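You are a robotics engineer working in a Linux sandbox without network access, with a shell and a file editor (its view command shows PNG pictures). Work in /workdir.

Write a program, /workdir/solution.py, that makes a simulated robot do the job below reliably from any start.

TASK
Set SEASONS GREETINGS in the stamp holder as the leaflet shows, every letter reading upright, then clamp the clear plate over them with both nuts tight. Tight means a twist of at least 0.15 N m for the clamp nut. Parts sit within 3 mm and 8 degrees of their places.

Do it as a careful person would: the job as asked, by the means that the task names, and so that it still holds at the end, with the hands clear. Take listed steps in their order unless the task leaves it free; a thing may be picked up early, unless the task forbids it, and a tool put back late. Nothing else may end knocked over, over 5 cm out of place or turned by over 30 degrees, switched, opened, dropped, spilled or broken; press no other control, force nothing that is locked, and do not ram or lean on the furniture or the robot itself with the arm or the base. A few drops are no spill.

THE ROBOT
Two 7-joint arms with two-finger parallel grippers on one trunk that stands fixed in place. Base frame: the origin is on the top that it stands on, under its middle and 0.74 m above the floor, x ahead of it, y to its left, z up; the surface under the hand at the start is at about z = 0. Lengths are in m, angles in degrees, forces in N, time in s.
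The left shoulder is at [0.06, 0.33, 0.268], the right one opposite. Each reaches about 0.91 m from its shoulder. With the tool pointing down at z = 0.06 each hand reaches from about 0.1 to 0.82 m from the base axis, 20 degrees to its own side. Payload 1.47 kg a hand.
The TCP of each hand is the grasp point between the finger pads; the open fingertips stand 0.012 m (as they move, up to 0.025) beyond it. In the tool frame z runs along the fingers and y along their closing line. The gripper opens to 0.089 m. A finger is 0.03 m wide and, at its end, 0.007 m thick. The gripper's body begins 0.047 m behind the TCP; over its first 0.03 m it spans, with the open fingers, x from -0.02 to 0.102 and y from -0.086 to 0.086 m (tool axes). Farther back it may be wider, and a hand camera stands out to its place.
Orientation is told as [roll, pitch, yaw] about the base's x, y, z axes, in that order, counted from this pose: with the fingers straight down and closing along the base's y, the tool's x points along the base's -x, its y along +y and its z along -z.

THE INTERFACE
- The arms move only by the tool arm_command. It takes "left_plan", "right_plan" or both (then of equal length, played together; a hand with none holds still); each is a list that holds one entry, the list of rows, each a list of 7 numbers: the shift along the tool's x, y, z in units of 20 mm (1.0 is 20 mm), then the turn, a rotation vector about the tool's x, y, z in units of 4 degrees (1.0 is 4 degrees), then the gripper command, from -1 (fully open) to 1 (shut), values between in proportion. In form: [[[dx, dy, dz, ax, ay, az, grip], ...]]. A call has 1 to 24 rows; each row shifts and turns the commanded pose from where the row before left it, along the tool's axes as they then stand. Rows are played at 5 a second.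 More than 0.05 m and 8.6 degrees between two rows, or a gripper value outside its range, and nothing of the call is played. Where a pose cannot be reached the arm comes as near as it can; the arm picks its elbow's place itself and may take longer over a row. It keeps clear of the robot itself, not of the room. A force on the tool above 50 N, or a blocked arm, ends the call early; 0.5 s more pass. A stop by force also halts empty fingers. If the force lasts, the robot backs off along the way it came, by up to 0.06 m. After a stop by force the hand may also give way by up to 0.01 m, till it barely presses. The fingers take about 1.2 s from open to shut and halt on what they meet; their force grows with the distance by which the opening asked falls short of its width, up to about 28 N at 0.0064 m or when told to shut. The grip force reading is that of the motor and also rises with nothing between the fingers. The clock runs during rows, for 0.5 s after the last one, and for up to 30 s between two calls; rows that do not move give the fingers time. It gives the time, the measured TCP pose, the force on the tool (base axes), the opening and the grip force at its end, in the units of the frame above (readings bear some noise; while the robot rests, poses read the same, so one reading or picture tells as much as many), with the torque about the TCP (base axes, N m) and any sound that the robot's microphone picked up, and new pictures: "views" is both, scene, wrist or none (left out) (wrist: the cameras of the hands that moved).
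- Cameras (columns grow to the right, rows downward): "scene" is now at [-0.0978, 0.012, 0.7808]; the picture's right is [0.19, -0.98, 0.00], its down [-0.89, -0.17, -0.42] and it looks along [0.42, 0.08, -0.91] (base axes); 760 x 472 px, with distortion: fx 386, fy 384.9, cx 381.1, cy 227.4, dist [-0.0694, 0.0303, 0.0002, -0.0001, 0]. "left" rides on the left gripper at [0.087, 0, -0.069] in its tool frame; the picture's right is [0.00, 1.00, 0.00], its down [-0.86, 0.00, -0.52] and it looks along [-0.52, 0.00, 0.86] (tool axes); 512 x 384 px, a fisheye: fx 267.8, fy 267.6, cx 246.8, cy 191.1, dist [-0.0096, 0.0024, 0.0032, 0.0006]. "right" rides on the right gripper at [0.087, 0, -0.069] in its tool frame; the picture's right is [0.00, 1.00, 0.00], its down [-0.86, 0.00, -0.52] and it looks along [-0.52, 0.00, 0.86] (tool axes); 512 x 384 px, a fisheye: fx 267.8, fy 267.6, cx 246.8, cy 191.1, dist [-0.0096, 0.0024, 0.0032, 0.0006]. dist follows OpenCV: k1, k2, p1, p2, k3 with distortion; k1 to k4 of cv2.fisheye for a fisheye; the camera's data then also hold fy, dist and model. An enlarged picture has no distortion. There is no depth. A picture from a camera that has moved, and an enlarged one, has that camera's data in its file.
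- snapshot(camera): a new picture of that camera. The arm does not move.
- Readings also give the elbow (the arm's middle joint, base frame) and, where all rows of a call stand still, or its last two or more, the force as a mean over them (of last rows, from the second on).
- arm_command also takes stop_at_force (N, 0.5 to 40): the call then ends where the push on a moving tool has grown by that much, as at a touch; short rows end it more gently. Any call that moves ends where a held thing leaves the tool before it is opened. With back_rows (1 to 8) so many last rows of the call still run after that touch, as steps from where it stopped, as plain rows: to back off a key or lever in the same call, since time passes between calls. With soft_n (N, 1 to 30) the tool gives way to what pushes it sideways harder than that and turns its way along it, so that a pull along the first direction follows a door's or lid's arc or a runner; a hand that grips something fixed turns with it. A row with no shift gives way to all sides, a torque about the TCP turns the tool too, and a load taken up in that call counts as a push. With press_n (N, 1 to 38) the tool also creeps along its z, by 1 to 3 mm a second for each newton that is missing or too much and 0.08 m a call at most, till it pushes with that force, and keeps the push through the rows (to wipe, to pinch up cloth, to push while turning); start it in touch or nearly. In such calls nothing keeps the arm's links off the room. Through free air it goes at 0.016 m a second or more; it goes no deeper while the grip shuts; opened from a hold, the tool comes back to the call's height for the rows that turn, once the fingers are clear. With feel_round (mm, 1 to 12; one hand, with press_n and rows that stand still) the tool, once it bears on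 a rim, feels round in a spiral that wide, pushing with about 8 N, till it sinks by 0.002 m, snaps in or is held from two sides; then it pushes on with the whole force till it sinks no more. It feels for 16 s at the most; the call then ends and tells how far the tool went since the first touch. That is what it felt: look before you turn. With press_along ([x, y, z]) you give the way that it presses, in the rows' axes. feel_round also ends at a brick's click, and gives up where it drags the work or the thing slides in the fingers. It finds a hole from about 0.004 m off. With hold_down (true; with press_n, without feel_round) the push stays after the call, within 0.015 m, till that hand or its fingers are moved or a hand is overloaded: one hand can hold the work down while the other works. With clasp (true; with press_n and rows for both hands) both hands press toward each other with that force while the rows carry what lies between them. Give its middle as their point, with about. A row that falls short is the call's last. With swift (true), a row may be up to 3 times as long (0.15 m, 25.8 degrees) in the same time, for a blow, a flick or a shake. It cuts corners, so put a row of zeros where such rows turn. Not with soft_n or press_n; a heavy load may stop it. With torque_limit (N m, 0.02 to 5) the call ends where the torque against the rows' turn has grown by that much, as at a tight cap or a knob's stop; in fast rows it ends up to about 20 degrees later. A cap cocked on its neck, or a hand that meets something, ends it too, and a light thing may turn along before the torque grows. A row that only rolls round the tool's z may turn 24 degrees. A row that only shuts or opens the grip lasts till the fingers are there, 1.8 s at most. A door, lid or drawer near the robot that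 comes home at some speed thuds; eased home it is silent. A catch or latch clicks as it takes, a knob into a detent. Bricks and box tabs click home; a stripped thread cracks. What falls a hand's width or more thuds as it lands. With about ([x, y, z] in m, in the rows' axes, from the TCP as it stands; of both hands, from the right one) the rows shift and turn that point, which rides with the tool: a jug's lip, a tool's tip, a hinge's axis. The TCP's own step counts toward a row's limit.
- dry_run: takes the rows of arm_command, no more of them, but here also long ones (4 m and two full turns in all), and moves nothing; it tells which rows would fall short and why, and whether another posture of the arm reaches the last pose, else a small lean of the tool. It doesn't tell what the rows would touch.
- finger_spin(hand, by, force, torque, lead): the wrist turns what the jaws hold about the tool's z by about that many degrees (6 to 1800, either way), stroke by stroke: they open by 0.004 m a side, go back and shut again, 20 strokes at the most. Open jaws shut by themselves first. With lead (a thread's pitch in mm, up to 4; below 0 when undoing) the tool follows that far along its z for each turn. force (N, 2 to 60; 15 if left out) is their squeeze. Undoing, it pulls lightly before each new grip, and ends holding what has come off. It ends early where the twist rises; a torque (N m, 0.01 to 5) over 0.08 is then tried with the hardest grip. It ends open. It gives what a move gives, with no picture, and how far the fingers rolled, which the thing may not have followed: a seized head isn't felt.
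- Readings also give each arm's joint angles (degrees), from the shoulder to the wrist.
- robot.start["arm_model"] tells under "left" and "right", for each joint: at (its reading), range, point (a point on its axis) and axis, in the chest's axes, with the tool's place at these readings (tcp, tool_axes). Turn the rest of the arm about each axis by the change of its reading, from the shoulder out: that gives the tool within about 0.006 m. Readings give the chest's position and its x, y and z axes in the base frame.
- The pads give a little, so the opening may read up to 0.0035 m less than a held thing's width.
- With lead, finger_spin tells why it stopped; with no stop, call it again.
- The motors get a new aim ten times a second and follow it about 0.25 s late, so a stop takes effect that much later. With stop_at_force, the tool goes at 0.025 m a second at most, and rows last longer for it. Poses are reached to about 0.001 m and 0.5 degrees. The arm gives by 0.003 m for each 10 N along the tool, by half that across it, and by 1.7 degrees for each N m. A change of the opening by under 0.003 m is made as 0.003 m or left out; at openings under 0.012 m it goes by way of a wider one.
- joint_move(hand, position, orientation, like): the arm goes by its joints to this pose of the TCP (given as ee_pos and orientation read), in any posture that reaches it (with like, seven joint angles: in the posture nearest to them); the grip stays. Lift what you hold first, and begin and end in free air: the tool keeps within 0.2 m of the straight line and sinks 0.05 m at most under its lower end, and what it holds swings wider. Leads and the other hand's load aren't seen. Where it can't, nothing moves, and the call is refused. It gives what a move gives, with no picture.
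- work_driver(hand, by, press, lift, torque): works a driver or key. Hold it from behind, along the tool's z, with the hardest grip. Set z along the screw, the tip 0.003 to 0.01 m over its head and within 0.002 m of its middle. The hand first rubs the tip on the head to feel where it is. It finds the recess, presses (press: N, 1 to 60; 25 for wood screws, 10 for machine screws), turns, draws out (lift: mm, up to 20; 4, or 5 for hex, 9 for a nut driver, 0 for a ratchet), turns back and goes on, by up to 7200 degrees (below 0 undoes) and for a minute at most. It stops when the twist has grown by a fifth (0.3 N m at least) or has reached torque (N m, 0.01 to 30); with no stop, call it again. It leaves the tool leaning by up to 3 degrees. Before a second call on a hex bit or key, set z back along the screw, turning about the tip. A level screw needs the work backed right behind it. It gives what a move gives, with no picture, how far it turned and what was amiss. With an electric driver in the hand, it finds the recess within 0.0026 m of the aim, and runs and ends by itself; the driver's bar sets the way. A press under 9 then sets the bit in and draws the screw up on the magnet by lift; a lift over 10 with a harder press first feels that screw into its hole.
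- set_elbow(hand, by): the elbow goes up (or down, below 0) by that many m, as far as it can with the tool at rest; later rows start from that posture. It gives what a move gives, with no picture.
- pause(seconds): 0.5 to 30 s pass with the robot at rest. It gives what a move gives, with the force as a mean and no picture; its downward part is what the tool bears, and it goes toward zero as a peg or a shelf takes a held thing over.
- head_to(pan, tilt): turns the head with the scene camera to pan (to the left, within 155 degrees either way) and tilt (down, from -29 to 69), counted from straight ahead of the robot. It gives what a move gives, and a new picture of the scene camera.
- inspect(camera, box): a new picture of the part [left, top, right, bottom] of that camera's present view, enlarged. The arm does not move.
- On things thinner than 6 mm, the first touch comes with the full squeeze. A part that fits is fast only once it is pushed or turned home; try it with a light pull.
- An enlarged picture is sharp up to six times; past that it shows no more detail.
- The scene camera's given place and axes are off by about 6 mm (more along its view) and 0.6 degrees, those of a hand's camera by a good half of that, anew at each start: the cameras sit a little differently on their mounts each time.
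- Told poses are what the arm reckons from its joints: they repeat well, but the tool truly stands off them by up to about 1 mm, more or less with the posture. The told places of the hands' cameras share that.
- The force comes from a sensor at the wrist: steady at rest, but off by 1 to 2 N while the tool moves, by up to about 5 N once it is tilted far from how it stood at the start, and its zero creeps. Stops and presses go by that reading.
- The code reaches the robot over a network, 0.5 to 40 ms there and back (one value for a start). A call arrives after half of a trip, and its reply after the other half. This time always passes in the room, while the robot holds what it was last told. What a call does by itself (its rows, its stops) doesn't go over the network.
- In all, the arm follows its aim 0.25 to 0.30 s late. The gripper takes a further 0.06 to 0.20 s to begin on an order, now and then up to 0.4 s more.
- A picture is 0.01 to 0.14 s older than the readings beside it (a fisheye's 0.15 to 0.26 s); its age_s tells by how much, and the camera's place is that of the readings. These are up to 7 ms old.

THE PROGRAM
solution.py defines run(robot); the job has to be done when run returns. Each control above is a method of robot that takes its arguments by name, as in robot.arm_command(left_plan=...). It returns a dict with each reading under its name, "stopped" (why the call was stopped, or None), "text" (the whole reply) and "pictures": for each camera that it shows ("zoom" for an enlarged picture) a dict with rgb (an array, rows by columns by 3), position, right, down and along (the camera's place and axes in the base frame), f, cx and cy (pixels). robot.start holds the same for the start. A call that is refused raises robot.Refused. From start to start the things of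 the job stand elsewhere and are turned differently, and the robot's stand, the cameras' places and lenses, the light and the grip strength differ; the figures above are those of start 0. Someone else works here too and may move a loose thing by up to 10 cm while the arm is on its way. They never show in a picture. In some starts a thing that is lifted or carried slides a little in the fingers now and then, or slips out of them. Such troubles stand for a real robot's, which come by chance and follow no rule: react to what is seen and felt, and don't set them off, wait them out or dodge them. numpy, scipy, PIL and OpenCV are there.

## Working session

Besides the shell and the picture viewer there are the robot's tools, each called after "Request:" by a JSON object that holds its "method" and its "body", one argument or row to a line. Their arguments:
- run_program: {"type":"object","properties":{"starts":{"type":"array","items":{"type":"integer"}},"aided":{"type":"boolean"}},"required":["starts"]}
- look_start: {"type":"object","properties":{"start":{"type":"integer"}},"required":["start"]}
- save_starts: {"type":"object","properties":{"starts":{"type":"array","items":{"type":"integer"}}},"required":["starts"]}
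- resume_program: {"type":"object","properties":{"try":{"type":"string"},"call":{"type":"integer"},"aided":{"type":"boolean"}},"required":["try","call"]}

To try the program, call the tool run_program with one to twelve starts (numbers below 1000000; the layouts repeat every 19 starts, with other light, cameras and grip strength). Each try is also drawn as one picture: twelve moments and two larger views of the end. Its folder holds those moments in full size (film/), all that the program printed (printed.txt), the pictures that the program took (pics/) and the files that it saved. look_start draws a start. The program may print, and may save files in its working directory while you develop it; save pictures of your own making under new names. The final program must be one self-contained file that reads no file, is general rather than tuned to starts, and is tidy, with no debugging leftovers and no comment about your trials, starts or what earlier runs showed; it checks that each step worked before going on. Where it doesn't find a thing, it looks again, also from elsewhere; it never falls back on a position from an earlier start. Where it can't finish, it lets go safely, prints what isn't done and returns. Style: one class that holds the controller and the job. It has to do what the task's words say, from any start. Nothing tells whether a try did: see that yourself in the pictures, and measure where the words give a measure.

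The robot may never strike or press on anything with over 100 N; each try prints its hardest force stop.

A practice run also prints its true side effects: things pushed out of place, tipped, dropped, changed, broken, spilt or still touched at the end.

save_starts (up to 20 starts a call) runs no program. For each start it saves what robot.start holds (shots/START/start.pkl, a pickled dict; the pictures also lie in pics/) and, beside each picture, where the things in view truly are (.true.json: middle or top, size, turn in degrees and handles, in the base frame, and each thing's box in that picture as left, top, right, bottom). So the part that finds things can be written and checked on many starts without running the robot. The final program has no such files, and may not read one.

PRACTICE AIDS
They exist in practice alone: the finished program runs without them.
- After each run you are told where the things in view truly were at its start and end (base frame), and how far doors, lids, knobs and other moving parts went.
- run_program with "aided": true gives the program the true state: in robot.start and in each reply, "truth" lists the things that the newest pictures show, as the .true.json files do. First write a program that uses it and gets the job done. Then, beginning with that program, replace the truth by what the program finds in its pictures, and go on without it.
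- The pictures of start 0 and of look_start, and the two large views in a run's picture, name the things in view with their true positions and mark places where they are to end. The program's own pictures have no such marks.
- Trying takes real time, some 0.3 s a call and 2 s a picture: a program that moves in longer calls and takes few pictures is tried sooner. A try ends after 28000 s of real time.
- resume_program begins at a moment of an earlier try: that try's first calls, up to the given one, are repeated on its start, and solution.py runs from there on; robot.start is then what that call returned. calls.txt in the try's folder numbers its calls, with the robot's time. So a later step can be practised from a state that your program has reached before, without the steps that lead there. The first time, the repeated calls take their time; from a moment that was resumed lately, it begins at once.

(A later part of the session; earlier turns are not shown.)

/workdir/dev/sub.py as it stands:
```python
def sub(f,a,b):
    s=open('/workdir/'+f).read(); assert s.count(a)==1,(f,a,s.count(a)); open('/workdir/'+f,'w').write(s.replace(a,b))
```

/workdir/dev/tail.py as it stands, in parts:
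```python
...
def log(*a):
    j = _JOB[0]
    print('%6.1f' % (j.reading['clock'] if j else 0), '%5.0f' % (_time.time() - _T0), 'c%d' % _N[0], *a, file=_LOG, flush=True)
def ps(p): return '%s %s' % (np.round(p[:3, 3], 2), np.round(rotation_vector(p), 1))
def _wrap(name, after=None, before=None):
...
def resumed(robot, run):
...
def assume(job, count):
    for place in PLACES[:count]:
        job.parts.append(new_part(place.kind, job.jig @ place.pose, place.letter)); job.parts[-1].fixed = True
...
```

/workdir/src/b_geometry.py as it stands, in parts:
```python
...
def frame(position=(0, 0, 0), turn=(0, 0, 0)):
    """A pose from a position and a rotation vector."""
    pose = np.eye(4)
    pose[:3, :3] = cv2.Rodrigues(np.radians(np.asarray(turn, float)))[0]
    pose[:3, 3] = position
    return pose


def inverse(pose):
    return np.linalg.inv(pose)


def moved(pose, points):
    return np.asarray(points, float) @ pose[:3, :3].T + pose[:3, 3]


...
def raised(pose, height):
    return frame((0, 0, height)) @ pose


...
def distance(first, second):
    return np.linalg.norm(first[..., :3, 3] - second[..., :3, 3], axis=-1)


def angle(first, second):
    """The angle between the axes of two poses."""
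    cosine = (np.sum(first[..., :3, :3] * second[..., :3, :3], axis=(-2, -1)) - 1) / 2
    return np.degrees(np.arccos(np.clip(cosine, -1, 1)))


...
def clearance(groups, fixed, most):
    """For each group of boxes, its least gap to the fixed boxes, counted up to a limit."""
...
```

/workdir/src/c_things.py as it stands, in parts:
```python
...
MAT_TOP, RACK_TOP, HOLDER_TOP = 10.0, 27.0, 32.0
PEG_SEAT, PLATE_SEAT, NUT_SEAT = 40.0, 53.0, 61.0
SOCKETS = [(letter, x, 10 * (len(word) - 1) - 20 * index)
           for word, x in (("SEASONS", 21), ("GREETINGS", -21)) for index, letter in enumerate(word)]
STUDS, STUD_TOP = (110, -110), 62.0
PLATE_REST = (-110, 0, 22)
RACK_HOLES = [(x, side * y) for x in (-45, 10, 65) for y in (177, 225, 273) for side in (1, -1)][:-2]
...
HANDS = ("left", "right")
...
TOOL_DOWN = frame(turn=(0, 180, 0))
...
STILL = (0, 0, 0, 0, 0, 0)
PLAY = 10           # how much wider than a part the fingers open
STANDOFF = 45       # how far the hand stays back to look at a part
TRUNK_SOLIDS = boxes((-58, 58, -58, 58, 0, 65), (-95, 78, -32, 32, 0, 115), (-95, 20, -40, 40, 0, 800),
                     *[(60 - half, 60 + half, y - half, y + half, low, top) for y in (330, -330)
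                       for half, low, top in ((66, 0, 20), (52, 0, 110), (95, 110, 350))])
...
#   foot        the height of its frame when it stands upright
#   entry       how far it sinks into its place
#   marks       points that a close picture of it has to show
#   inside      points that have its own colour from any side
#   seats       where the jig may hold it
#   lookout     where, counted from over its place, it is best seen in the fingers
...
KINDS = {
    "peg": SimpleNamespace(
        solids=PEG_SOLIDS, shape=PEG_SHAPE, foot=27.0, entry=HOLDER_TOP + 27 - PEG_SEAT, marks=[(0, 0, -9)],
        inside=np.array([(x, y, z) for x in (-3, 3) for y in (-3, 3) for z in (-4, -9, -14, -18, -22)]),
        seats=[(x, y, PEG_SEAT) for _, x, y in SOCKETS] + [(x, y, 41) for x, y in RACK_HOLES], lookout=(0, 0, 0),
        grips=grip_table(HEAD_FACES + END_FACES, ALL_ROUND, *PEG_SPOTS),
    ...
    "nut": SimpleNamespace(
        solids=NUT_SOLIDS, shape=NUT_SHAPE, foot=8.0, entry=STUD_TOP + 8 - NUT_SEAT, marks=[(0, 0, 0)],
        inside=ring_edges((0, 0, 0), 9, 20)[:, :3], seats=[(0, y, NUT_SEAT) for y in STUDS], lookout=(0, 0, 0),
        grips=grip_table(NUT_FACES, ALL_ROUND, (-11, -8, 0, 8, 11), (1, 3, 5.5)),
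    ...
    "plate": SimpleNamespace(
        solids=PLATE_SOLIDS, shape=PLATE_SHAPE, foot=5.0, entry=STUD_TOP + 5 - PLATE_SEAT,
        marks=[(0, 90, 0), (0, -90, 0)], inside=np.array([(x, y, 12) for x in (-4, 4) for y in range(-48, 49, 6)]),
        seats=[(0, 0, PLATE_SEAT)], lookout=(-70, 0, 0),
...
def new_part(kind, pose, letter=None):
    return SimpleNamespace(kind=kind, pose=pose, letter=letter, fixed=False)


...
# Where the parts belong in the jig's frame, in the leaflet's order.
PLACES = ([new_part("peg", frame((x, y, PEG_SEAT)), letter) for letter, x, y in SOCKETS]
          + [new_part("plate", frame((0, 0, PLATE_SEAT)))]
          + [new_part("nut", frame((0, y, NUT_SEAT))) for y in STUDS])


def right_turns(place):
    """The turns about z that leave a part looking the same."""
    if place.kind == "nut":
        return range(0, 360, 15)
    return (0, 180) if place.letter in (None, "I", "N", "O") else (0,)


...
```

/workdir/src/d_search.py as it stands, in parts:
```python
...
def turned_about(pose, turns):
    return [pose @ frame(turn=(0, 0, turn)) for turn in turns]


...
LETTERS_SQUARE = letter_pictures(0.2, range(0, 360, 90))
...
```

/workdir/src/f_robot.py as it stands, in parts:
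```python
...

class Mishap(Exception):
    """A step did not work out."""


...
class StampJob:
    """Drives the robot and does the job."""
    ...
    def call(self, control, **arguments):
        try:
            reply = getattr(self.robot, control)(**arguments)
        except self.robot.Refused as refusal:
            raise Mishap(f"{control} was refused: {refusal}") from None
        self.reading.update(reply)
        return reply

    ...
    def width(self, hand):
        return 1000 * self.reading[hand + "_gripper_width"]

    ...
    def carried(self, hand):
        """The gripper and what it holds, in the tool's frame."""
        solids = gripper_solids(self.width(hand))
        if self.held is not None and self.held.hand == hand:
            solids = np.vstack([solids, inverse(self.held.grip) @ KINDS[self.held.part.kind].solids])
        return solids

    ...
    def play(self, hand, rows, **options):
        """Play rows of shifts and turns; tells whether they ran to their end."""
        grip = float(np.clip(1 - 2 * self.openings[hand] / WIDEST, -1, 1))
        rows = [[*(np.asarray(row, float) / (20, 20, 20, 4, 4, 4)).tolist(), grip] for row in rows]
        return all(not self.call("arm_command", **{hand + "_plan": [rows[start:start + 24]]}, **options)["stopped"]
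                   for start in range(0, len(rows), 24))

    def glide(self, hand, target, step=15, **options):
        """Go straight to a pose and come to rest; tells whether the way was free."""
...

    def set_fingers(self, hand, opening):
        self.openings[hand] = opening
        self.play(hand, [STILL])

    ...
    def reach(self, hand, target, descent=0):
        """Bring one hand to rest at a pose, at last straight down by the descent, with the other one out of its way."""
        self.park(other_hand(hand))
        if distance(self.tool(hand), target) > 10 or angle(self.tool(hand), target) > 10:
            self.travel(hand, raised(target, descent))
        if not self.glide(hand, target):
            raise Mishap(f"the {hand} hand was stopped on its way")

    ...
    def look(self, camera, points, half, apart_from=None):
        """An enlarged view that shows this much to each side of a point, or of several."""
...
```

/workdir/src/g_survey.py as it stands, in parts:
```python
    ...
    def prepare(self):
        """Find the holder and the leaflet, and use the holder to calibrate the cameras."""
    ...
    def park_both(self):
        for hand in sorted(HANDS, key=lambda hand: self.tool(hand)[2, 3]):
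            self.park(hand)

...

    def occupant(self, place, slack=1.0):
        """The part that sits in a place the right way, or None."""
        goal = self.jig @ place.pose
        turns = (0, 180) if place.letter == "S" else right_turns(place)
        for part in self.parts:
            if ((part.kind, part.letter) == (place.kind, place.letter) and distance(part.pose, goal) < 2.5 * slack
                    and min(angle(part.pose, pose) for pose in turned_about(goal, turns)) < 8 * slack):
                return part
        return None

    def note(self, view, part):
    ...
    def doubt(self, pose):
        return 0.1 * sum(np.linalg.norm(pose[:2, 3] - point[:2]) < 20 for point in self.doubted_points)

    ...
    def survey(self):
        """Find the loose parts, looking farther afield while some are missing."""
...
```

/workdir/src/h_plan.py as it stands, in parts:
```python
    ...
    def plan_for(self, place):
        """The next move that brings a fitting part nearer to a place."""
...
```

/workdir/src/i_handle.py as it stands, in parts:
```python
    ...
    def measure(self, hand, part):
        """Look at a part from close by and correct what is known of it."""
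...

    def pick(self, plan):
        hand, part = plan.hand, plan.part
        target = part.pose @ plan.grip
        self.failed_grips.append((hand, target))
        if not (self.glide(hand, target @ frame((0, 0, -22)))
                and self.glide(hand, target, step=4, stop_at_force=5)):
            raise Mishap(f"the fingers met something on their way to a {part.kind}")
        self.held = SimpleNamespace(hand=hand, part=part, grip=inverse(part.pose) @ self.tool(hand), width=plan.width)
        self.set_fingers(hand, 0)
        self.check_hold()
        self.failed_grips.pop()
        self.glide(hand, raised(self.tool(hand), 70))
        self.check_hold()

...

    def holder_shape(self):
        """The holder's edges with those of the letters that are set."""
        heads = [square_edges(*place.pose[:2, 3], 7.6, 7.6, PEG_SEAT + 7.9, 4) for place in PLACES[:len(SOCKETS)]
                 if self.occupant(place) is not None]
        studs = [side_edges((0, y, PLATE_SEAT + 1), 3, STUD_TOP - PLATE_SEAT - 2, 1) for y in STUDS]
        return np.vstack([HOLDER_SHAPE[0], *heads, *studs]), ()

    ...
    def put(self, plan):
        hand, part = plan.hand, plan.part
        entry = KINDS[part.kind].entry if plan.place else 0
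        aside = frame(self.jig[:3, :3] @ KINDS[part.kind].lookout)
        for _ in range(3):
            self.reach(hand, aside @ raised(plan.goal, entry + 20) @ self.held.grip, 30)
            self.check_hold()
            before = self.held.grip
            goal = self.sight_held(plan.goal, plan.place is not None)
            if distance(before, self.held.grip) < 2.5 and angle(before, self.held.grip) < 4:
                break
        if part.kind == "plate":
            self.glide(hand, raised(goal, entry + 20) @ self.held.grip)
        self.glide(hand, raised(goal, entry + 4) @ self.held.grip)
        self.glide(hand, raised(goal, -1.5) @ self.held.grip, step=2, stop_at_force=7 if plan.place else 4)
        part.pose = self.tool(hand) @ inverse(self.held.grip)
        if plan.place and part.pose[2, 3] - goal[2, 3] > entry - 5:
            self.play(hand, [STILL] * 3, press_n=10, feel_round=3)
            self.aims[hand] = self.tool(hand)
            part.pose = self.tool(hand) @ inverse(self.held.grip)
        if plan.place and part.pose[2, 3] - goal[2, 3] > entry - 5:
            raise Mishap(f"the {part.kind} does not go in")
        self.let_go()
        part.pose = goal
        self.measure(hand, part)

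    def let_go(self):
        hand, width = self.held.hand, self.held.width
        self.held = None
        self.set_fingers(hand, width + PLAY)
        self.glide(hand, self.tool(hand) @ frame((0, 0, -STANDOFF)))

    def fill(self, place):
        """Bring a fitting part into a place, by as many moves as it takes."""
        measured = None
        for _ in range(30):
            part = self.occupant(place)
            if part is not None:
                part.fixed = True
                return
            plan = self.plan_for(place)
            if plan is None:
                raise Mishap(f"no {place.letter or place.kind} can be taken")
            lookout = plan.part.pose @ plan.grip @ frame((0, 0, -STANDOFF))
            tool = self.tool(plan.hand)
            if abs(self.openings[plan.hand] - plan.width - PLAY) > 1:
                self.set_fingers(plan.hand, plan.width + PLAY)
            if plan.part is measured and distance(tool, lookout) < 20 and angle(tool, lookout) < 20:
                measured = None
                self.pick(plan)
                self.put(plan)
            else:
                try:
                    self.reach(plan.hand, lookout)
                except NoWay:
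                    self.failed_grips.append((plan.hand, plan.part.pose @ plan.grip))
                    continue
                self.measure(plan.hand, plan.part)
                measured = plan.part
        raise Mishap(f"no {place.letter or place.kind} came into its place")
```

View /workdir/start0/pics/000_scene.png

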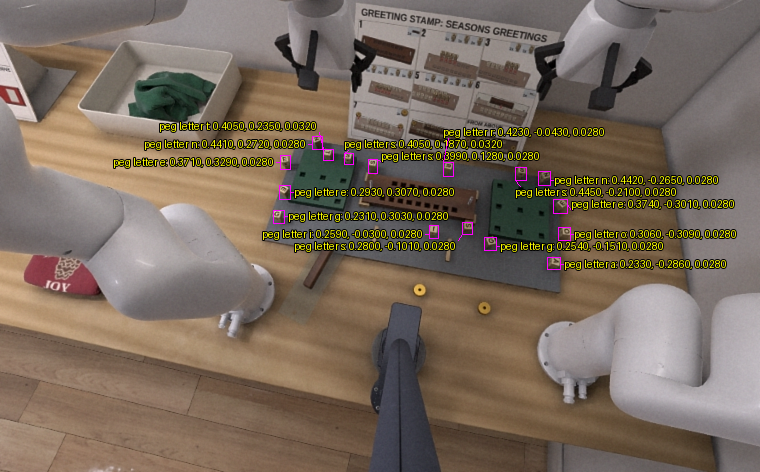

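```bash
cd /workdir; cat > /tmp/e1.py <<'EOF'
exec(open('dev/sub.py').read())
sub('src/c_things.py','''#   entry       how far it sinks into its place
''','''#   entry       how far it sinks into its place
#   caught      how high over its seat it is when its place surely holds it
#   push        the force in N that it is lowered with
''')
sub('src/c_things.py','''foot=27.0, entry=HOLDER_TOP + 27 - PEG_SEAT, marks=[(0, 0, -9)],
        inside=''','''foot=27.0, entry=HOLDER_TOP + 27 - PEG_SEAT, caught=14.0, push=7,
        marks=[(0, 0, -9)], inside=''')
sub('src/c_things.py','''entry=STUD_TOP + 8 - NUT_SEAT, marks=[(0, 0, 0)],
        inside=''','''entry=STUD_TOP + 8 - NUT_SEAT, caught=7.6, push=3,
        marks=[(0, 0, 0)], inside=''')
sub('src/c_things.py','''entry=STUD_TOP + 5 - PLATE_SEAT,
''','''entry=STUD_TOP + 5 - PLATE_SEAT, caught=9.0, push=7,
''')
sub('src/c_things.py','''PLATE_REST = ''','''PITCH, TIGHT = 1.0, 0.25        # the studs' thread, and the twist in N m that the nuts are tightened to
PLATE_REST = ''')
sub('src/c_things.py','''(-95, 78, -32, 32, 0, 115)''','''(-95, 78, -32, 32, 70, 115)''')
sub('src/c_things.py','''PLACES = ([new_part("peg", frame((x, y, PEG_SEAT)), letter) for letter, x, y in SOCKETS]
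          + [new_part("plate", frame((0, 0, PLATE_SEAT)))]
          + [new_part("nut", frame((0, y, NUT_SEAT))) for y in STUDS])
''','''LETTER_PLACES = [new_part("peg", frame((x, y, PEG_SEAT)), letter) for letter, x, y in SOCKETS]
PLATE_PLACE = new_part("plate", frame((0, 0, PLATE_SEAT)))
NUT_PLACES = [new_part("nut", frame((0, y, NUT_SEAT))) for y in STUDS]
PLACES = [*LETTER_PLACES, PLATE_PLACE, *NUT_PLACES]
''')
sub('src/g_survey.py','''    def occupant(self, place, slack=1.0):
        """The part that sits in a place the right way, or None."""
        goal = self.jig @ place.pose
        turns = (0, 180) if place.letter == "S" else right_turns(place)
        for part in self.parts:
            if ((part.kind, part.letter) == (place.kind, place.letter) and distance(part.pose, goal) < 2.5 * slack
                    and min(angle(part.pose, pose) for pose in turned_about(goal, turns)) < 8 * slack):
                return part
        return None
''','''    def occupant(self, place):
        """The part that sits in a place the right way, or None; a nut may be anywhere on its stud."""
        goal = self.jig @ place.pose
        turns = (0, 180) if place.letter == "S" else right_turns(place)
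        shift, turn = (10, 20) if place.kind == "nut" else (2.5, 8)
        for part in self.parts:
            if ((part.kind, part.letter) == (place.kind, place.letter) and distance(part.pose, goal) < shift
                    and min(angle(part.pose, pose) for pose in turned_about(goal, turns)) < turn):
                return part
        return None
''')
s=open('src/i_handle.py').read()
a=s.index('    def pick(self, plan):'); b=s.index('    def holder_shape(self):')
s=s[:a]+'''    def approach(self, plan):
        """Bring the open fingers round a part."""
        hand, target = plan.hand, plan.part.pose @ plan.grip
        self.failed_grips.append((hand, target))
        if not (self.glide(hand, target @ frame((0, 0, -22)))
                and self.glide(hand, target, step=4, stop_at_force=5)):
            raise Mishap(f"the fingers met something on their way to a {plan.part.kind}")

    def pick(self, plan):
        hand, part = plan.hand, plan.part
        self.approach(plan)
        self.held = SimpleNamespace(hand=hand, part=part, grip=inverse(part.pose) @ self.tool(hand), width=plan.width,
                                    origin=self.tool(hand))
        self.set_fingers(hand, 0)
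        self.check_hold()
        self.failed_grips.pop()
        self.rise(hand, 70)
        self.check_hold()

    def holds(self):
        return self.held is not None and -4.5 < self.width(self.held.hand) - self.held.width < 2

    def check_hold(self):
        if not self.holds():
            raise Mishap(f"the {self.held.part.kind} is not between the fingers")

    def height_over(self, goal):
        """How high the held part is over a pose."""
        return (self.tool(self.held.hand) @ inverse(self.held.grip) - goal)[2, 3]

'''+s[b:]
s=s.replace('for place in PLACES[:len(SOCKETS)]\n','for place in LETTER_PLACES\n')
a=s.index('        self.glide(hand, raised(goal, -1.5) @ self.held.grip, step=2'); b=s.index('    def fill(self, place):')
s=s[:a]+'''        if plan.place:
            self.insert(goal)
        else:
            self.glide(hand, raised(goal, -1.5) @ self.held.grip, step=2, stop_at_force=4)
        if plan.place and part.kind == "nut":
            self.run_down(goal)
        self.let_go(hand, plan.width)
        part.pose = goal
        self.measure(hand, part)

    def insert(self, goal):
        """Lower the held part into its place, and feel for the way in if a rim stops it."""
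        hand, kind = self.held.hand, KINDS[self.held.part.kind]
        self.glide(hand, raised(goal, -1.5) @ self.held.grip, step=2, stop_at_force=kind.push)
        if self.height_over(goal) > kind.caught:
            self.play(hand, [STILL] * 3, press_n=10, feel_round=3)
            self.aims[hand] = self.tool(hand)
        self.check_hold()
        if self.height_over(goal) > kind.caught:
            raise Mishap(f"the {self.held.part.kind} does not go in")

    def run_down(self, goal):
        """Screw the held nut down its stud till it nearly bears on the plate."""
        hand, left = self.held.hand, (self.height_over(goal) - 0.8) * 360 / PITCH
        self.held = None
        for by in (left / 2, left / 2):
            if self.spin(hand, by) < by - 20:
                break

    def let_go(self, hand, width):
        self.held = None
        self.set_fingers(hand, width + PLAY)
        self.glide(hand, self.tool(hand) @ frame((0, 0, -STANDOFF)))

    def stand_over(self, plan):
        """Bring the open hand to where it sees the part that it is to take, and measure that."""
        if abs(self.openings[plan.hand] - plan.width - PLAY) > 1:
            self.set_fingers(plan.hand, plan.width + PLAY)
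        self.reach(plan.hand, plan.part.pose @ plan.grip @ frame((0, 0, -STANDOFF)))
        self.measure(plan.hand, plan.part)

'''
open('src/i_handle.py','w').write(s)
sub('src/f_robot.py','''    def set_fingers(self, hand, opening):
''','''    def rise(self, hand, height):
        """Go straight up, as far as the trunk leaves room."""
        tool, steps = self.tool(hand), np.arange(0, height + 1, 5)
        room = clearance(np.array([raised(tool, step) @ self.carried(hand) for step in steps]), TRUNK_SOLIDS, 15)
        self.glide(hand, raised(tool, steps[np.logical_and.accumulate(room > room[0] - 2)][-1]))

    def spin(self, hand, by, **options):
        """Turn what is between the fingers down its stud; gives how far they rolled till the twist rose."""
        reply = self.call("finger_spin", hand=hand, by=float(by), force=15, lead=PITCH, **options)
        self.aims[hand], self.openings[hand] = self.tool(hand), self.width(hand)
        if reply["stopped"]:
            raise Mishap(f"the {hand} hand was stopped while it turned a nut")
        return reply["fingers rolled"]

    def set_fingers(self, hand, opening):
''')
open('src/j_job.py','w').write('''    # ---- the steps of the job

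    def fill(self, place):
        """Bring a fitting part into a place, by as many moves as it takes."""
        measured = None
        for _ in range(30):
            part = self.occupant(place)
            if part is not None:
                part.fixed = True
                return
            plan = self.plan_for(place)
            if plan is None:
                raise Mishap(f"no {place.letter or place.kind} can be taken")
            tool, lookout = self.tool(plan.hand), plan.part.pose @ plan.grip @ frame((0, 0, -STANDOFF))
            if plan.part is measured and distance(tool, lookout) < 20 and angle(tool, lookout) < 20:
                measured = None
                self.pick(plan)
                self.put(plan)
            else:
                try:
                    self.stand_over(plan)
                    measured = plan.part
                except NoWay:
                    self.failed_grips.append((plan.hand, plan.part.pose @ plan.grip))
        raise Mishap(f"no {place.letter or place.kind} came into its place")

    def check_letters(self):
        """Read all letters in the holder once more, from close by where the head camera leaves a doubt."""
        self.park_both()
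        view = self.look("scene", moved(self.jig, (0, 0, PEG_SEAT)), 130)
        for place in LETTER_PLACES:
            part = self.occupant(place)
            letter, pose, score = read_letter(view, raised(part.pose, 8), LETTERS_SQUARE, 8)
            if letter == part.letter and score > 0.75 and (letter in "INOS" or angle(pose, part.pose) < 45):
                continue
            part.fixed = False
            hand = HANDS[int(place.pose[1, 3] < 0)]
            self.reach(hand, self.jig @ raised(place.pose, 70) @ frame(turn=(0, 0, 90)) @ TOOL_DOWN)
            self.measure(hand, part)
            if self.occupant(place) is None:
                raise Mishap(f"the {place.letter} is no longer in its place")
            part.fixed = True

    def tighten(self, place):
        """Turn a nut by a limited amount; gives how far it went till it was tight, or None if it is not."""
        nut = self.occupant(place)
        plan = self.plan(nut, [nut.pose], KINDS["nut"].fine_grips)
        if plan is None:
            raise Mishap("a nut can't be reached")
        nut.fixed = False
        self.stand_over(plan)
        if self.occupant(place) is None:
            raise Mishap("a nut is not on its stud")
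        nut.fixed = True
        self.approach(plan)
        self.failed_grips.pop()
        by = 240 + np.clip(nut.pose[2, 3] - NUT_SEAT - 1, 0, 4) * 360 / PITCH
        rolled = self.spin(plan.hand, by, torque=TIGHT)
        self.let_go(plan.hand, plan.width)
        return rolled if rolled < by - 20 else None

    def clamp(self):
        """Tighten the nuts by turns, till one of them hardly gives after the other was tight."""
        before = None
        for place in NUT_PLACES * 7:
            rolled = self.tighten(place)
            if None not in (before, rolled) and rolled < 30:
                self.clamped = True
                return
            before = rolled
        raise Mishap("the nuts do not get tight")

    def work(self):
        """Do whatever is left of the job."""
        if self.leaflet is None:
            self.prepare()
        self.survey()
        if self.occupant(PLATE_PLACE) is None:
            for place in LETTER_PLACES:
                self.fill(place)
            self.check_letters()
        for place in (PLATE_PLACE, *NUT_PLACES):
            self.fill(place)
        if not self.clamped:
            self.clamp()
        self.park_both()

    def recover(self):
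        """Put back what is held and draw the fingers out of the work."""
        if self.holds():
            hand, origin = self.held.hand, self.held.origin
            try:
                if distance(self.tool(hand), origin) > 10:
                    self.rise(hand, 40)
                    self.reach(hand, raised(origin, 25), 30)
                self.glide(hand, origin, step=2, stop_at_force=4)
            except Mishap as mishap:
                print(mishap)
                self.glide(hand, raised(self.tool(hand), -self.tool(hand)[2, 3]), step=4, stop_at_force=4)
        if self.held is not None:
            self.let_go(self.held.hand, self.held.width)
        for hand in HANDS:
            if self.tool(hand)[2, 3] < 110:
                self.glide(hand, self.tool(hand) @ frame((0, 0, -STANDOFF)))

    def undone(self):
        open_places = [place for place in PLACES if self.jig is None or self.occupant(place) is None]
        return [f"set the {place.letter or place.kind}" for place in open_places] + ["tighten the nuts"] * (not self.clamped)

    def run(self):
        for _ in range(ATTEMPTS):
            try:
                self.work()
                print("The letters are set and the plate is clamped.")
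                return
            except Mishap as mishap:
                print("Trouble:", mishap)
                self.recover()
        print("Not done:", ", ".join(self.undone()) or "draw the hands back")


def run(robot):
    StampJob(robot).run()
''')
sub('src/i_handle.py','''        hand, target = plan.hand, plan.part.pose @ plan.grip
        self.failed''','''        hand, target = plan.hand, plan.part.pose @ plan.grip
        self.open_for(plan)
        self.failed''')
sub('src/i_handle.py','''        if abs(self.openings[plan.hand] - plan.width - PLAY) > 1:
            self.set_fingers(plan.hand, plan.width + PLAY)
        self.reach(''','''        self.open_for(plan)
        self.reach(''')
sub('src/i_handle.py','''    def approach(self, plan):''','''    def open_for(self, plan):
        if abs(self.openings[plan.hand] - plan.width - PLAY) > 1:
            self.set_fingers(plan.hand, plan.width + PLAY)

    def approach(self, plan):''')
sub('src/f_robot.py','''        self.held = None
        self.failed_grips''','''        self.held = None
        self.clamped = False
        self.failed_grips''')
sub('src/f_robot.py','''class Mishap(Exception):''','''ATTEMPTS = 20


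class Mishap(Exception):''')
EOF
python3 /tmp/e1.py
cat >> dev/tail.py <<'EOF'
_wrap('spin', lambda self, r, hand, by, **k: log('spin', hand, round(by), k, 'rolled', r, 'tool', ps(self.tool(hand)), 'T', self.reading[hand + '_torque'], 'F', self.reading[hand + '_ft_force']))
_wrap('recover', None, lambda self: log('RECOVER holds', self.holds()))
for _n in ('check_letters', 'tighten', 'work', 'insert'): _wrap(_n)
_wrap('work', lambda self, r: log('DONE'))
_rl = read_letter
def read_letter(view, face, pictures, span):
    r = _rl(view, face, pictures, span)
    if span == 8: log('    read', r[0], '%.2f' % r[2], np.round((r[1] - face)[:2, 3], 1), round(float(angle(r[1], face))))
    return r
EOF
cat > dev/x7.py <<'EOF'
def run(robot):
    job = resumed(robot, '013'); assume(job, 16)
    job.run()
EOF
python3 dev/build.py dev/tail.py dev/x7.py
```

```text
1697 lines
```

Request:
{"method": "resume_program", "body": {
  "try": "013_start0",
  "call": 301
}}

```text
start 0: the program ran to its end; ended at 1383 s after 477 calls; force stops 0; side effects: none; picture: runs/026_start0/film.png
truly, at the start (base frame, m): peg letter s middle [0.399, 0.128, 0.028], turned -3.0 degrees; peg letter e middle [0.293, 0.307, 0.028], turned 160.0 degrees; peg letter a middle [0.233, -0.286, 0.028], turned 174.0 degrees; peg letter s middle [0.405, 0.187, 0.032], turned -90.0 degrees; peg letter o middle [0.306, -0.309, 0.028], turned 4.0 degrees; peg letter n middle [0.442, -0.265, 0.028], turned 29.0 degrees; peg letter s middle [0.445, -0.21, 0.028], turned -90.0 degrees; peg letter g middle [0.231, 0.303, 0.028], turned -90.0 degrees; peg letter r middle [0.423, -0.043, 0.028], turned 175.0 degrees; peg letter e middle [0.374, -0.301, 0.028], turned -45.0 degrees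; peg letter e middle [0.371, 0.329, 0.028], turned -65.0 degrees; peg letter t middle [0.405, 0.235, 0.032], turned -180.0 degrees; peg letter i middle [0.259, -0.03, 0.028], turned -91.0 degrees; peg letter n middle [0.441, 0.272, 0.028], turned 37.0 degrees; peg letter g middle [0.254, -0.151, 0.028], turned -65.0 degrees; peg letter s middle [0.28, -0.101, 0.028], turned -173.0 degrees
truly, at the end (base frame, m): peg letter s middle [0.361, 0.01, 0.03], turned -90.0 degrees; peg letter e middle [0.361, 0.051, 0.031], turned -90.0 degrees; peg letter a middle [0.361, 0.03, 0.031], turned -90.0 degrees; peg letter s middle [0.319, -0.069, 0.03], turned -90.0 degrees; peg letter o middle [0.361, -0.009, 0.031], turned 90.0 degrees; peg letter n middle [0.361, -0.03, 0.03], turned 90.0 degrees; peg letter s middle [0.361, 0.07, 0.031], turned -90.0 degrees; peg letter g middle [0.319, -0.049, 0.03], turned -90.0 degrees; peg letter r middle [0.32, 0.071, 0.031], turned -90.0 degrees; peg letter e middle [0.319, 0.031, 0.03], turned -90.0 degrees; peg letter e middle [0.319, 0.051, 0.031], turned -90.0 degrees; peg letter t middle [0.319, 0.011, 0.03], turned -90.0 degrees; peg letter i middle [0.319, -0.009, 0.03], turned -90.0 degrees; peg letter n middle [0.319, -0.029, 0.03], turned -90.0 degrees; peg letter g middle [0.32, 0.091, 0.031], turned -90.0 degrees; peg letter s middle [0.361, -0.05, 0.03], turned -90.0 degrees
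Trouble: the fingers met something on their way to a plate
Trouble: the fingers met something on their way to a plate
Trouble: the left hand was stopped while it turned a nut
Trouble: the right hand was stopped while it turned a nut
Trouble: the right hand was stopped while it turned a nut
Trouble: the right hand was stopped while it turned a nut
Trouble: the right hand was stopped while it turned a nut
Trouble: the right hand was stopped while it turned a nut
Trouble: the right hand was stopped while it turned a nut
Trouble: the right hand was stopped while it turned a nut
Trouble: the right hand was stopped while it turned a nut
Trouble: the right hand was stopped while it turned a nut
Trouble: the right hand was stopped while it turned a nut
Trouble: the right hand was stopped while it turned a nut
Trouble: the right hand was stopped while it turned a nut
Trouble: the right hand was stopped while it turned a nut
Trouble: the right hand was stopped while it turned a nut
Trouble: the right hand was stopped while it turned a nut
Trouble: the right hand was stopped while it turned a nut
Trouble: the right hand was stopped while it turned a nut
Not done: tighten the nuts
```

```bash
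cd /workdir/runs/026_start0; grep -v "glide.*[0-9] $" log.txt | cut -c1-240 | head -130 | grep -v "fit v\|locate v"
```

```text
 418.4     4 c2   travel left [300. 380. 440.] [-11. -39.  -0. 115.  -0. 104. -11.]
 418.4    12 c11 survey plate(147,191,10) nut(119,-154,8) nut(132,-21,8)
 418.4    14 c12     read S 0.98 [-0.6  0. ] 0
 418.4    15 c12     read E 0.98 [0.  0.4] 0
 418.4    15 c12     read A 0.98 [ 0. -0.] 0
 418.4    15 c12     read S 0.98 [ 0. -0.] 0
 418.4    15 c12     read O 0.97 [-0.4  0.4] 0
 418.4    15 c12     read N 0.98 [ 0.2 -0.2] 0
 418.4    15 c12     read S 0.98 [-0.4 -0.2] 0
 418.4    15 c12     read G 0.98 [0.  0.6] 0
 418.4    15 c12     read R 0.98 [0.  0.4] 0
 418.4    15 c12     read E 0.98 [-0.  -0.2] 0
 418.4    15 c12     read E 0.99 [ 0.2 -0.2] 0
 418.4    15 c12     read T 0.98 [-0.2  0.4] 0
 418.4    15 c12     read I 0.99 [0.  0.2] 0
 418.4    15 c12     read N 0.98 [ 0.2 -0.4] 0
 418.4    15 c12     read G 0.97 [ 0.2 -0.2] 0
 418.4    15 c12     read S 0.98 [ 0.2 -0.4] 0
 418.4    15 c12 plan plate ('right', None, [147.0, 191.0, 10.0], 'tilt 28/30', [5.5, -0.0, 27.5], ('aside', [230.0, 11.0, 22.0], 0))
 424.9    19 c14   travel right [175. 182.  76.] [ 66.  25.   2. 113.  36.  51.  58.]
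 425.9    21 c16 measure plate None [146.2  187.85  13.59] [-2.4 -2.9 74.3] tilt 4 
 425.9    21 c16 plan plate ('right', None, [146.0, 188.0, 14.0], 'tilt 27/30', [5.5, -0.0, 27.5], ('aside', [230.0, 11.0, 22.0], 0))
 429.7    26 c18   stopped arm_command stopped in row 7 (right hand): the force on the tool changed [[-0.4, 0.5, 0.5], [0.1, 0.6, 2.0]]
 429.7    26 c18   glide right err [0.4 0.5 1.7] [-0.  -0.1 -0.1] z 42.4 F [0.1, 0.6, 2.0] w 25.1 STOP
 429.7    26 c18 MISHAP in pick the fingers met something on their way to a plate
 429.7    26 c18 RECOVER holds False
 433.6    30 c20   travel right [ 300. -350.  440.] [ -4. -40.  -0. 116.  -0. 104.  -4.]
 433.6    38 c29 survey plate(147,191,10) nut(118,-154,8) nut(132,-21,8)
 433.6    41 c30     read S 0.98 [-0.6  0. ] 0
 433.6    41 c30     read E 0.98 [0.  0.4] 0
 433.6    41 c30     read A 0.98 [ 0. -0.] 0
 433.6    41 c30     read S 0.98 [ 0. -0.] 0
 433.6    41 c30     read O 0.97 [-0.4  0.4] 0
 433.6    41 c30     read N 0.98 [ 0.2 -0.2] 0
 433.6    41 c30     read S 0.98 [-0.4 -0.2] 0
 433.6    41 c30     read G 0.98 [0.  0.6] 0
 433.6    41 c30     read R 0.98 [0.  0.4] 0
 433.6    41 c30     read E 0.98 [-0.  -0.2] 0
 433.6    41 c30     read E 0.99 [ 0.2 -0.2] 0
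 433.6    41 c30     read T 0.98 [-0.2  0.4] 0
 433.6    41 c30     read I 0.99 [0.  0.2] 0
 433.6    41 c30     read N 0.98 [ 0.2 -0.4] 0
 433.6    41 c30     read G 0.97 [ 0.2 -0.2] 0
 433.6    41 c30     read S 0.98 [ 0.2 -0.4] 0
 433.6    41 c30 plan plate ('right', None, [147.0, 191.0, 10.0], 'tilt 28/30', [-5.5, 0.0, 27.5], ('aside', [230.0, 11.0, 22.0], 0))
 439.7    44 c31   travel right [175. 182.  77.] [  70.   24.   -2.  113.   38.   51. -123.]
 440.6    47 c33 measure plate None [146.22 188.33  11.77] [-0.9 -2.2 74. ] tilt 2 
 440.6    47 c33 plan plate ('right', None, [146.0, 188.0, 12.0], 'tilt 28/30', [-5.5, 0.0, 27.5], ('aside', [230.0, 11.0, 22.0], 0))
 443.8    50 c35   stopped arm_command stopped in row 7 (right hand): the force on the tool changed [[-0.3, 0.5, 0.5], [-0.4, -0.4, 0.9]]
 443.8    50 c35   glide right err [1.6 0.1 3.9] [-0.2  0.2  0.1] z 42.5 F [-0.4, -0.4, 0.9] w 28.1 STOP
 443.8    50 c35 MISHAP in pick the fingers met something on their way to a plate
 443.8    50 c35 RECOVER holds False
 448.3    55 c37   travel right [ 300. -350.  440.] [ -4. -40.  -0. 116.  -0. 104.  -5.]
 448.3    63 c46 survey plate(147,191,10) nut(119,-154,8) nut(132,-21,8)
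 448.3    66 c47     read S 0.98 [-0.6  0. ] 0
 448.3    66 c47     read E 0.98 [0.  0.4] 0
 448.3    66 c47     read A 0.98 [ 0. -0.] 0
 448.3    66 c47     read S 0.98 [ 0. -0.] 0
 448.3    66 c47     read O 0.97 [-0.4  0.4] 0
 448.3    66 c47     read N 0.98 [ 0.2 -0.2] 0
 448.3    66 c47     read S 0.98 [-0.4 -0.2] 0
 448.3    66 c47     read G 0.97 [0.  0.6] 0
 448.3    66 c47     read R 0.98 [0.  0.4] 0
 448.3    66 c47     read E 0.98 [-0.  -0.2] 0
 448.3    66 c47     read E 0.99 [ 0.2 -0.2] 0
 448.3    66 c47     read T 0.98 [-0.2  0.4] 0
 448.3    66 c47     read I 0.99 [0.  0.2] 0
 448.3    66 c47     read N 0.98 [ 0.2 -0.4] 0
 448.3    66 c47     read G 0.97 [ 0.2 -0.2] 0
 448.3    66 c47     read S 0.98 [ 0.2 -0.4] 0
 448.3    66 c47 plan plate ('right', None, [147.0, 191.0, 10.0], 'tilt 28/30', [5.5, -0.0, 27.5], ('aside', [230.0, 11.0, 22.0], 0))
 453.8    67 c48   travel right [175. 183.  76.] [ 66.  25.   2. 112.  36.  51.  59.]
 454.7    69 c50 measure plate None [146.21 188.49  13.55] [-2.4 -3.  74. ] tilt 4 
 454.7    69 c50 plan plate ('right', None, [146.0, 188.0, 14.0], 'tilt 27/30', [5.5, -0.0, 27.5], ('aside', [230.0, 11.0, 22.0], 0))
 467.7    85 c58   travel right [160.  20. 101.] [ 76.  14.   2. 121.  -6.  75.  -8.]
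 469.1    88 c60 held shift [ 0.29 -0.27 -0.07] [ 0.2 -0.2  0.4] goal [0. 0. 0.] 
 473.4    93 c63   stopped arm_command stopped in row 4 (right hand): the force on the tool changed [[-0.4, 0.5, 0.4], [-0.5, 0.5, 0.2]]
 473.4    93 c63   glide right err [-0.1  0.5  2.1] [-0.   0.2 -0.3] z 51.2 F [-0.5, 0.5, 0.2] w 18.1 STOP
 475.8    96 c66 measure plate None [229.94  10.5   22.3 ] [  0.2   0.4 179.5] tilt 0 
 475.8    96 c66 plan plate ('right', None, [230.0, 11.0, 22.0], 'tilt 0/0', [-15.0, -0.0, 29.0], 'FINAL')
 477.4    98 c67   travel right [230.  26.  96.] [ 64.  -1.   1. 143.   0.  39. -25.]
 478.4   100 c69 measure plate None [230.14  10.47  22.16] [ -1.    0.5 179.5] tilt 1 
 478.4   100 c69 plan plate ('right', None, [230.0, 10.0, 22.0], 'tilt 1/0', [-15.0, -0.0, 29.0], 'FINAL')
 485.5   106 c74   travel right [270.  25. 146.] [ 60.  -4.  -1. 136.  -0.  48. -30.]
 486.7   108 c76 held shift [-0.58  0.11 -0.91] [0.3 0.2 0.2] goal [-1.14 -0.18  0.12] 
 495.1   121 c82 measure plate None [339.64   9.81  53.51] [ -0.4   0.2 179.5] tilt 0 
 495.1   122 c82 plan nut ('left', None, [132.0, -21.0, 8.0], 'tilt 8/7', [-0.0, -0.0, 21.5], ('aside', [205.0, -24.0, 18.0], 0))
 500.0   125 c84   travel right [ 300. -350.  440.] [ -4. -40.  -0. 116.   0. 104.  -5.]
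 504.2   129 c87   travel left [141. -21.  74.] [ 74.  -3.  -0. 149.  12.  37.  64.]
 505.2   131 c89 measure nut None [132.17 -22.81   8.04] [ 0.  -0.   0.1] tilt 0 
 505.2   133 c89 plan nut ('left', None, [132.0, -23.0, 8.0], 'tilt 7/7', [-0.0, -0.0, 21.5], ('aside', [205.0, -24.0, 18.0], 0))
 514.7   142 c94   travel left [208. -25.  89.] [ 68.  -0.  -3. 142.  10.  42.  57.]
 515.9   144 c96 held shift [0.15 0.57 0.15] [ 0.1  0.1 -0. ] goal [0. 0. 0.] 
 518.5   148 c98   stopped arm_command stopped in row 4 (left hand): the force on the tool changed  [[-0.3, 0.6, 0.7], [0.3, -0.4, 0.2]]
 518.5   148 c98   glide left err [ 0.1 -0.2  1.3] [-0.1 -0.   0.2] z 39.1 F [-0.3, 0.6, 0.7] w 24.8 STOP
 521.0   151 c101 measure nut None [205.45 -24.4   18.07] [-0.  -0.   0.2] tilt 0 
 521.0   152 c101 plan nut ('right', None, [205.0, -24.0, 18.0], 'tilt 0/0', [0.0, -0.0, 21.5], 'FINAL')
 525.2   154 c103   travel left [300. 380. 440.] [-11. -39.  -1. 115.  -0. 104. -12.]
 527.3   155 c104   travel right [205. -24.  85.] [ 62. -10.   3. 154.   1.  36.  64.]
 528.3   157 c106 measure nut None [205.35 -24.32  18.16] [ 0.  -0.  -0.1] tilt 0 
 528.3   157 c106 plan nut ('right', None, [205.0, -24.0, 18.0], 'tilt 0/0', [0.0, -0.0, 21.5], 'FINAL')
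```

View /workdir/runs/026_start0/film.png

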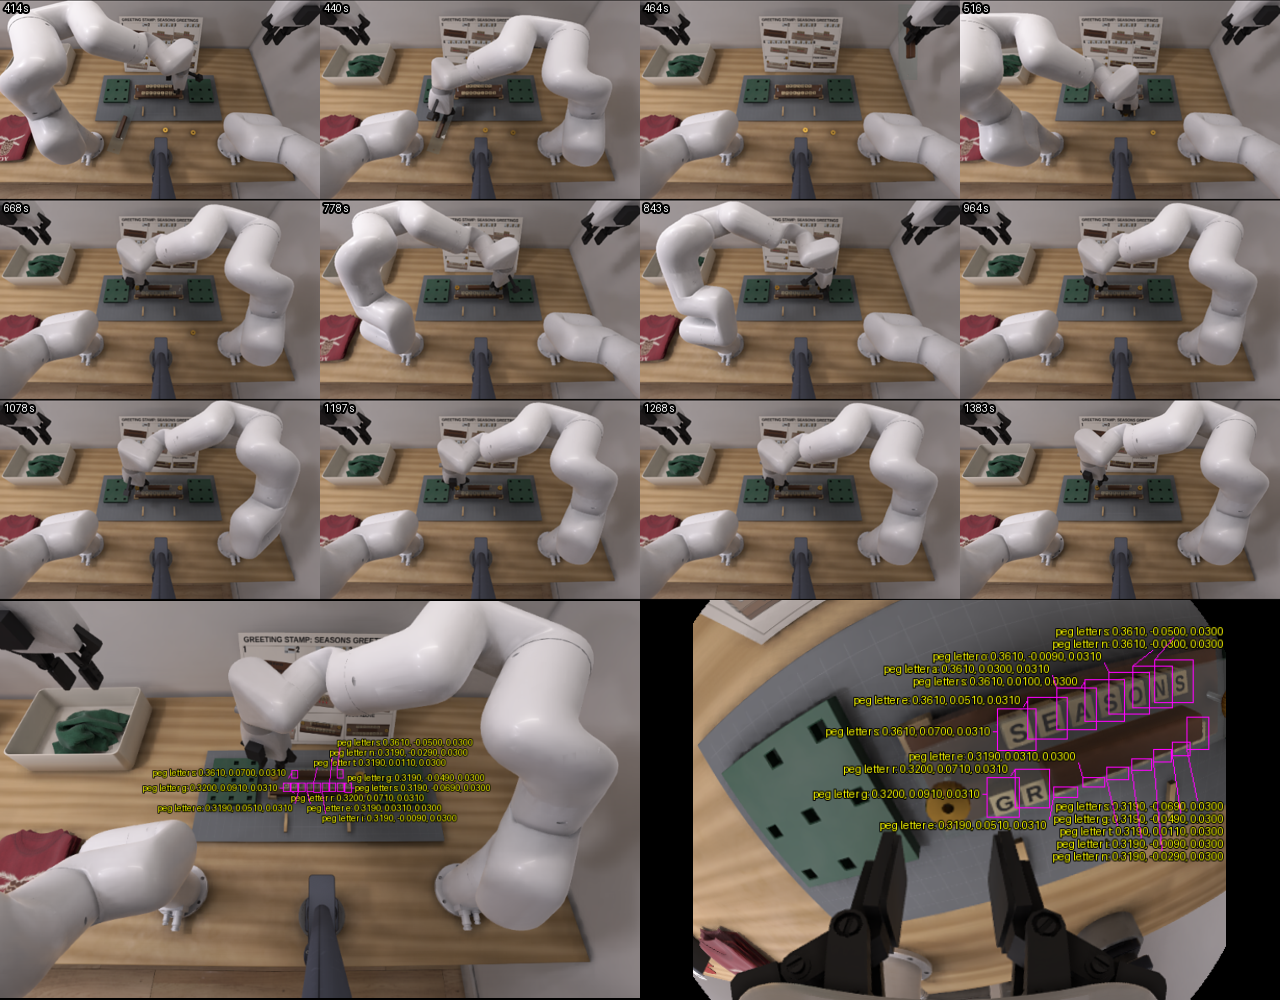

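```bash
cd /workdir/runs/026_start0; grep -v "glide.*[0-9] $" log.txt | grep -v "fit v\|locate v\|travel\| read " | awk '$1>529' | cut -c1-330 | head -60; cat calls.txt | sed -n '300,312p' | cut -c1-100
```

```text
 538.5   168 c113 held shift [-0.12  0.57 -0.18] [ 0.2  0.3 -0. ] goal [-0.94 -0.39  0.12] 
 541.6   173 c115   stopped arm_command stopped in row 6 (right hand): the force on the tool changed [[-0.7, 0.2, 0.4], [0.6, 0.1, 0.7]]
 541.6   173 c115   glide right err [ 0.  -0.1  7.4] [-0.1  0.1 -0. ] z 88.2 F [0.6, 0.1, 0.7] w 24.3 STOP
 604.4   277 c116   text fingers rolled: 923.0 | strokes: 7
 604.4   277 c116 spin right 923 {} rolled 923.0 tool [339.1 120.   84.7] [179.5   9.6  -0.9] T [0.04, -0.01, -0.02] F [-0.1, -0.2, 0.0]
 668.5   390 c117   text fingers rolled: 923.0 | strokes: 7
 668.5   390 c117 spin right 923 {} rolled 923.0 tool [339.9 120.3  81.2] [176.6 -27.2  -1.4] T [0.04, 0.02, -0.03] F [0.1, -0.2, 0.3]
 671.2   394 c120 measure nut None [339.46 120.    61.3 ] [ 0.  -0.  -0.3] tilt 0 
 671.2   397 c120 plan nut ('left', None, [119.0, -154.0, 8.0], 'tilt 7/7', [8.0, -0.0, 21.5], ('aside', [235.0, -114.0, 18.0], 0))
 680.3   404 c124 measure nut None [ 119.13 -155.77    7.99] [ 0.  -0.   0.1] tilt 0 
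 680.3   406 c124 plan nut ('left', None, [119.0, -156.0, 8.0], 'tilt 7/7', [8.0, -0.0, 21.5], ('aside', [235.0, -114.0, 18.0], 0))
 693.6   417 c131 held shift [-0.36  0.43 -0.  ] [-0.1  0.5  0. ] goal [0. 0. 0.] 
 696.1   421 c133   stopped arm_command stopped in row 4 (left hand): the force on the tool changed  [[-0.4, -0.1, 0.8], [0.3, 0.1, -0.4]]
 696.1   421 c133   glide left err [ 0.3 -0.8  1.6] [ 0.1 -0.1  0.1] z 40.3 F [-0.4, -0.1, 0.8] w 24.0 STOP
 698.7   425 c136 measure nut None [ 234.45 -114.78   17.95] [ 0.  -0.   0.1] tilt 0 
 698.7   426 c136 plan nut ('left', None, [234.0, -115.0, 18.0], 'tilt 0/0', [0.0, -0.0, 21.5], 'FINAL')
 700.8   428 c138 measure nut None [ 234.59 -114.88   18.03] [ 0. -0. -0.] tilt 0 
 700.8   429 c138 plan nut ('left', None, [235.0, -115.0, 18.0], 'tilt 0/0', [0.0, -0.0, 21.5], 'FINAL')
 710.3   443 c145 held shift [-0.02 -0.14  0.09] [ 0.1  0.3 -0. ] goal [ 0.73 -0.59 -0.87] 
 713.2   448 c147   stopped arm_command stopped in row 6 (left hand): the force on the tool changed  [[-0.5, -0.1, 0.8], [0.3, 0.0, -0.5]]
 713.2   448 c147   glide left err [-0.6 -0.3  8.1] [ 0.1  0.2 -0.1] z 87.9 F [-0.5, -0.1, 0.8] w 24.0 STOP
 777.6   569 c148   text fingers rolled: 1044.0 | strokes: 7
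 777.6   569 c148 spin left 1044 {} rolled 1044.0 tool [ 339.7 -100.4   86.2] [  53.9 -170.6   -0.8] T [0.01, -0.04, 0.0] F [-0.1, 0.0, 0.3]
 842.9   687 c149   text fingers rolled: 1000.0 | strokes: 7
 842.9   687 c149 spin left 1044 {} rolled 1000.0 tool [340.  -99.7  85.3] [ -96.7 -150.7    0.2] T [0.03, -0.08, 0.0] F [-0.4, -0.2, 0.7]
 845.6   690 c152 measure nut None [340.   -99.57  61.14] [ 0.   0.  -0.3] tilt 0 
 853.7   697 c156 measure nut None [339.8  120.43  61.36] [-0.  0. -0.] tilt 0 
 867.8   720 c159   text fingers rolled: 240.0 | strokes: 2
 867.8   720 c159 spin right 240 {'torque': 0.25} rolled 240.0 tool [339.8 120.6  82.4] [-89.8 155.9  -0.1] T [0.01, 0.0, -0.03] F [0.0, 0.0, -0.1]
 879.6   732 c165 measure nut None [339.72 -99.98  61.09] [-0. -0.  0.] tilt 0 
 909.8   780 c168   stopped finger_spin the twist at the wrist rose to the torque asked for [[-0.4, 0.0, 0.7], [-0.3, -0.5, -0.2]]
 909.8   780 c168   text fingers rolled: 169.0 | strokes: 4 | stopped: the twist at the wrist rose to the torque asked for
 909.8   780 c168 MISHAP in spin the left hand was stopped while it turned a nut
 909.8   780 c168 RECOVER holds False
 913.4   790 c179 survey 
 918.4   794 c182 measure nut None [339.95 120.55  61.08] [-0.  -0.  -0.2] tilt 0 
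 937.5   822 c185   stopped finger_spin the twist at the wrist rose to the torque asked for [[0.0, 0.0, 1.0], [0.2, -0.3, -0.2]]
 937.5   822 c185   text fingers rolled: 39.0 | strokes: 2 | stopped: the twist at the wrist rose to the torque asked for
 937.5   822 c185 MISHAP in spin the right hand was stopped while it turned a nut
 937.5   822 c185 RECOVER holds False
 940.8   830 c196 survey 
 947.1   836 c200 measure nut None [340.05 120.53  61.01] [-0.  -0.  -0.3] tilt 0 
 964.5   859 c203   stopped finger_spin the twist at the wrist rose to the torque asked for [[-0.1, -0.1, 1.0], [-0.4, -0.4, 0.0]]
 964.5   859 c203   text fingers rolled: 20.0 | strokes: 2 | stopped: the twist at the wrist rose to the torque asked for
 964.5   859 c203 MISHAP in spin the right hand was stopped while it turned a nut
 964.5   859 c203 RECOVER holds False
 968.4   869 c214 survey 
 975.2   874 c218 measure nut None [339.58 120.55  61.05] [-0.  -0.  -0.2] tilt 0 
 991.4   897 c221   stopped finger_spin the twist at the wrist rose to the torque asked for [[0.0, -0.1, 1.1], [-0.1, -0.4, -0.3]]
 991.4   897 c221   text fingers rolled: 1.0 | strokes: 2 | stopped: the twist at the wrist rose to the torque asked for
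 991.4   897 c221 MISHAP in spin the right hand was stopped while it turned a nut
 991.4   897 c221 RECOVER holds False
 995.1   906 c232 survey 
1000.4   910 c236 measure nut None [339.59 120.56  61.03] [-0.  -0.  -0.2] tilt 0 
1016.4   931 c239   stopped finger_spin the twist at the wrist rose to the torque asked for [[-0.2, -0.3, 1.0], [-0.1, -0.2, -0.1]]
1016.4   931 c239   text fingers rolled: 1.0 | strokes: 2 | stopped: the twist at the wrist rose to the torque asked for
1016.4   931 c239 MISHAP in spin the right hand was stopped while it turned a nut
1016.4   931 c239 RECOVER holds False
1020.0   941 c250 survey 
1026.7   946 c254 measure nut None [339.62 120.61  61.14] [-0.  -0.  -0.1] tilt 0 
300 414.2 s arm_command
301 414.2 s inspect
302 415.2 s pause
303 416.3 s head_to
304 418.4 s joint_move
305 418.4 s inspect
306 418.4 s inspect
307 418.4 s inspect
308 418.4 s inspect
309 418.4 s inspect
310 418.4 s inspect
311 418.5 s inspect
312 418.5 s inspect
```

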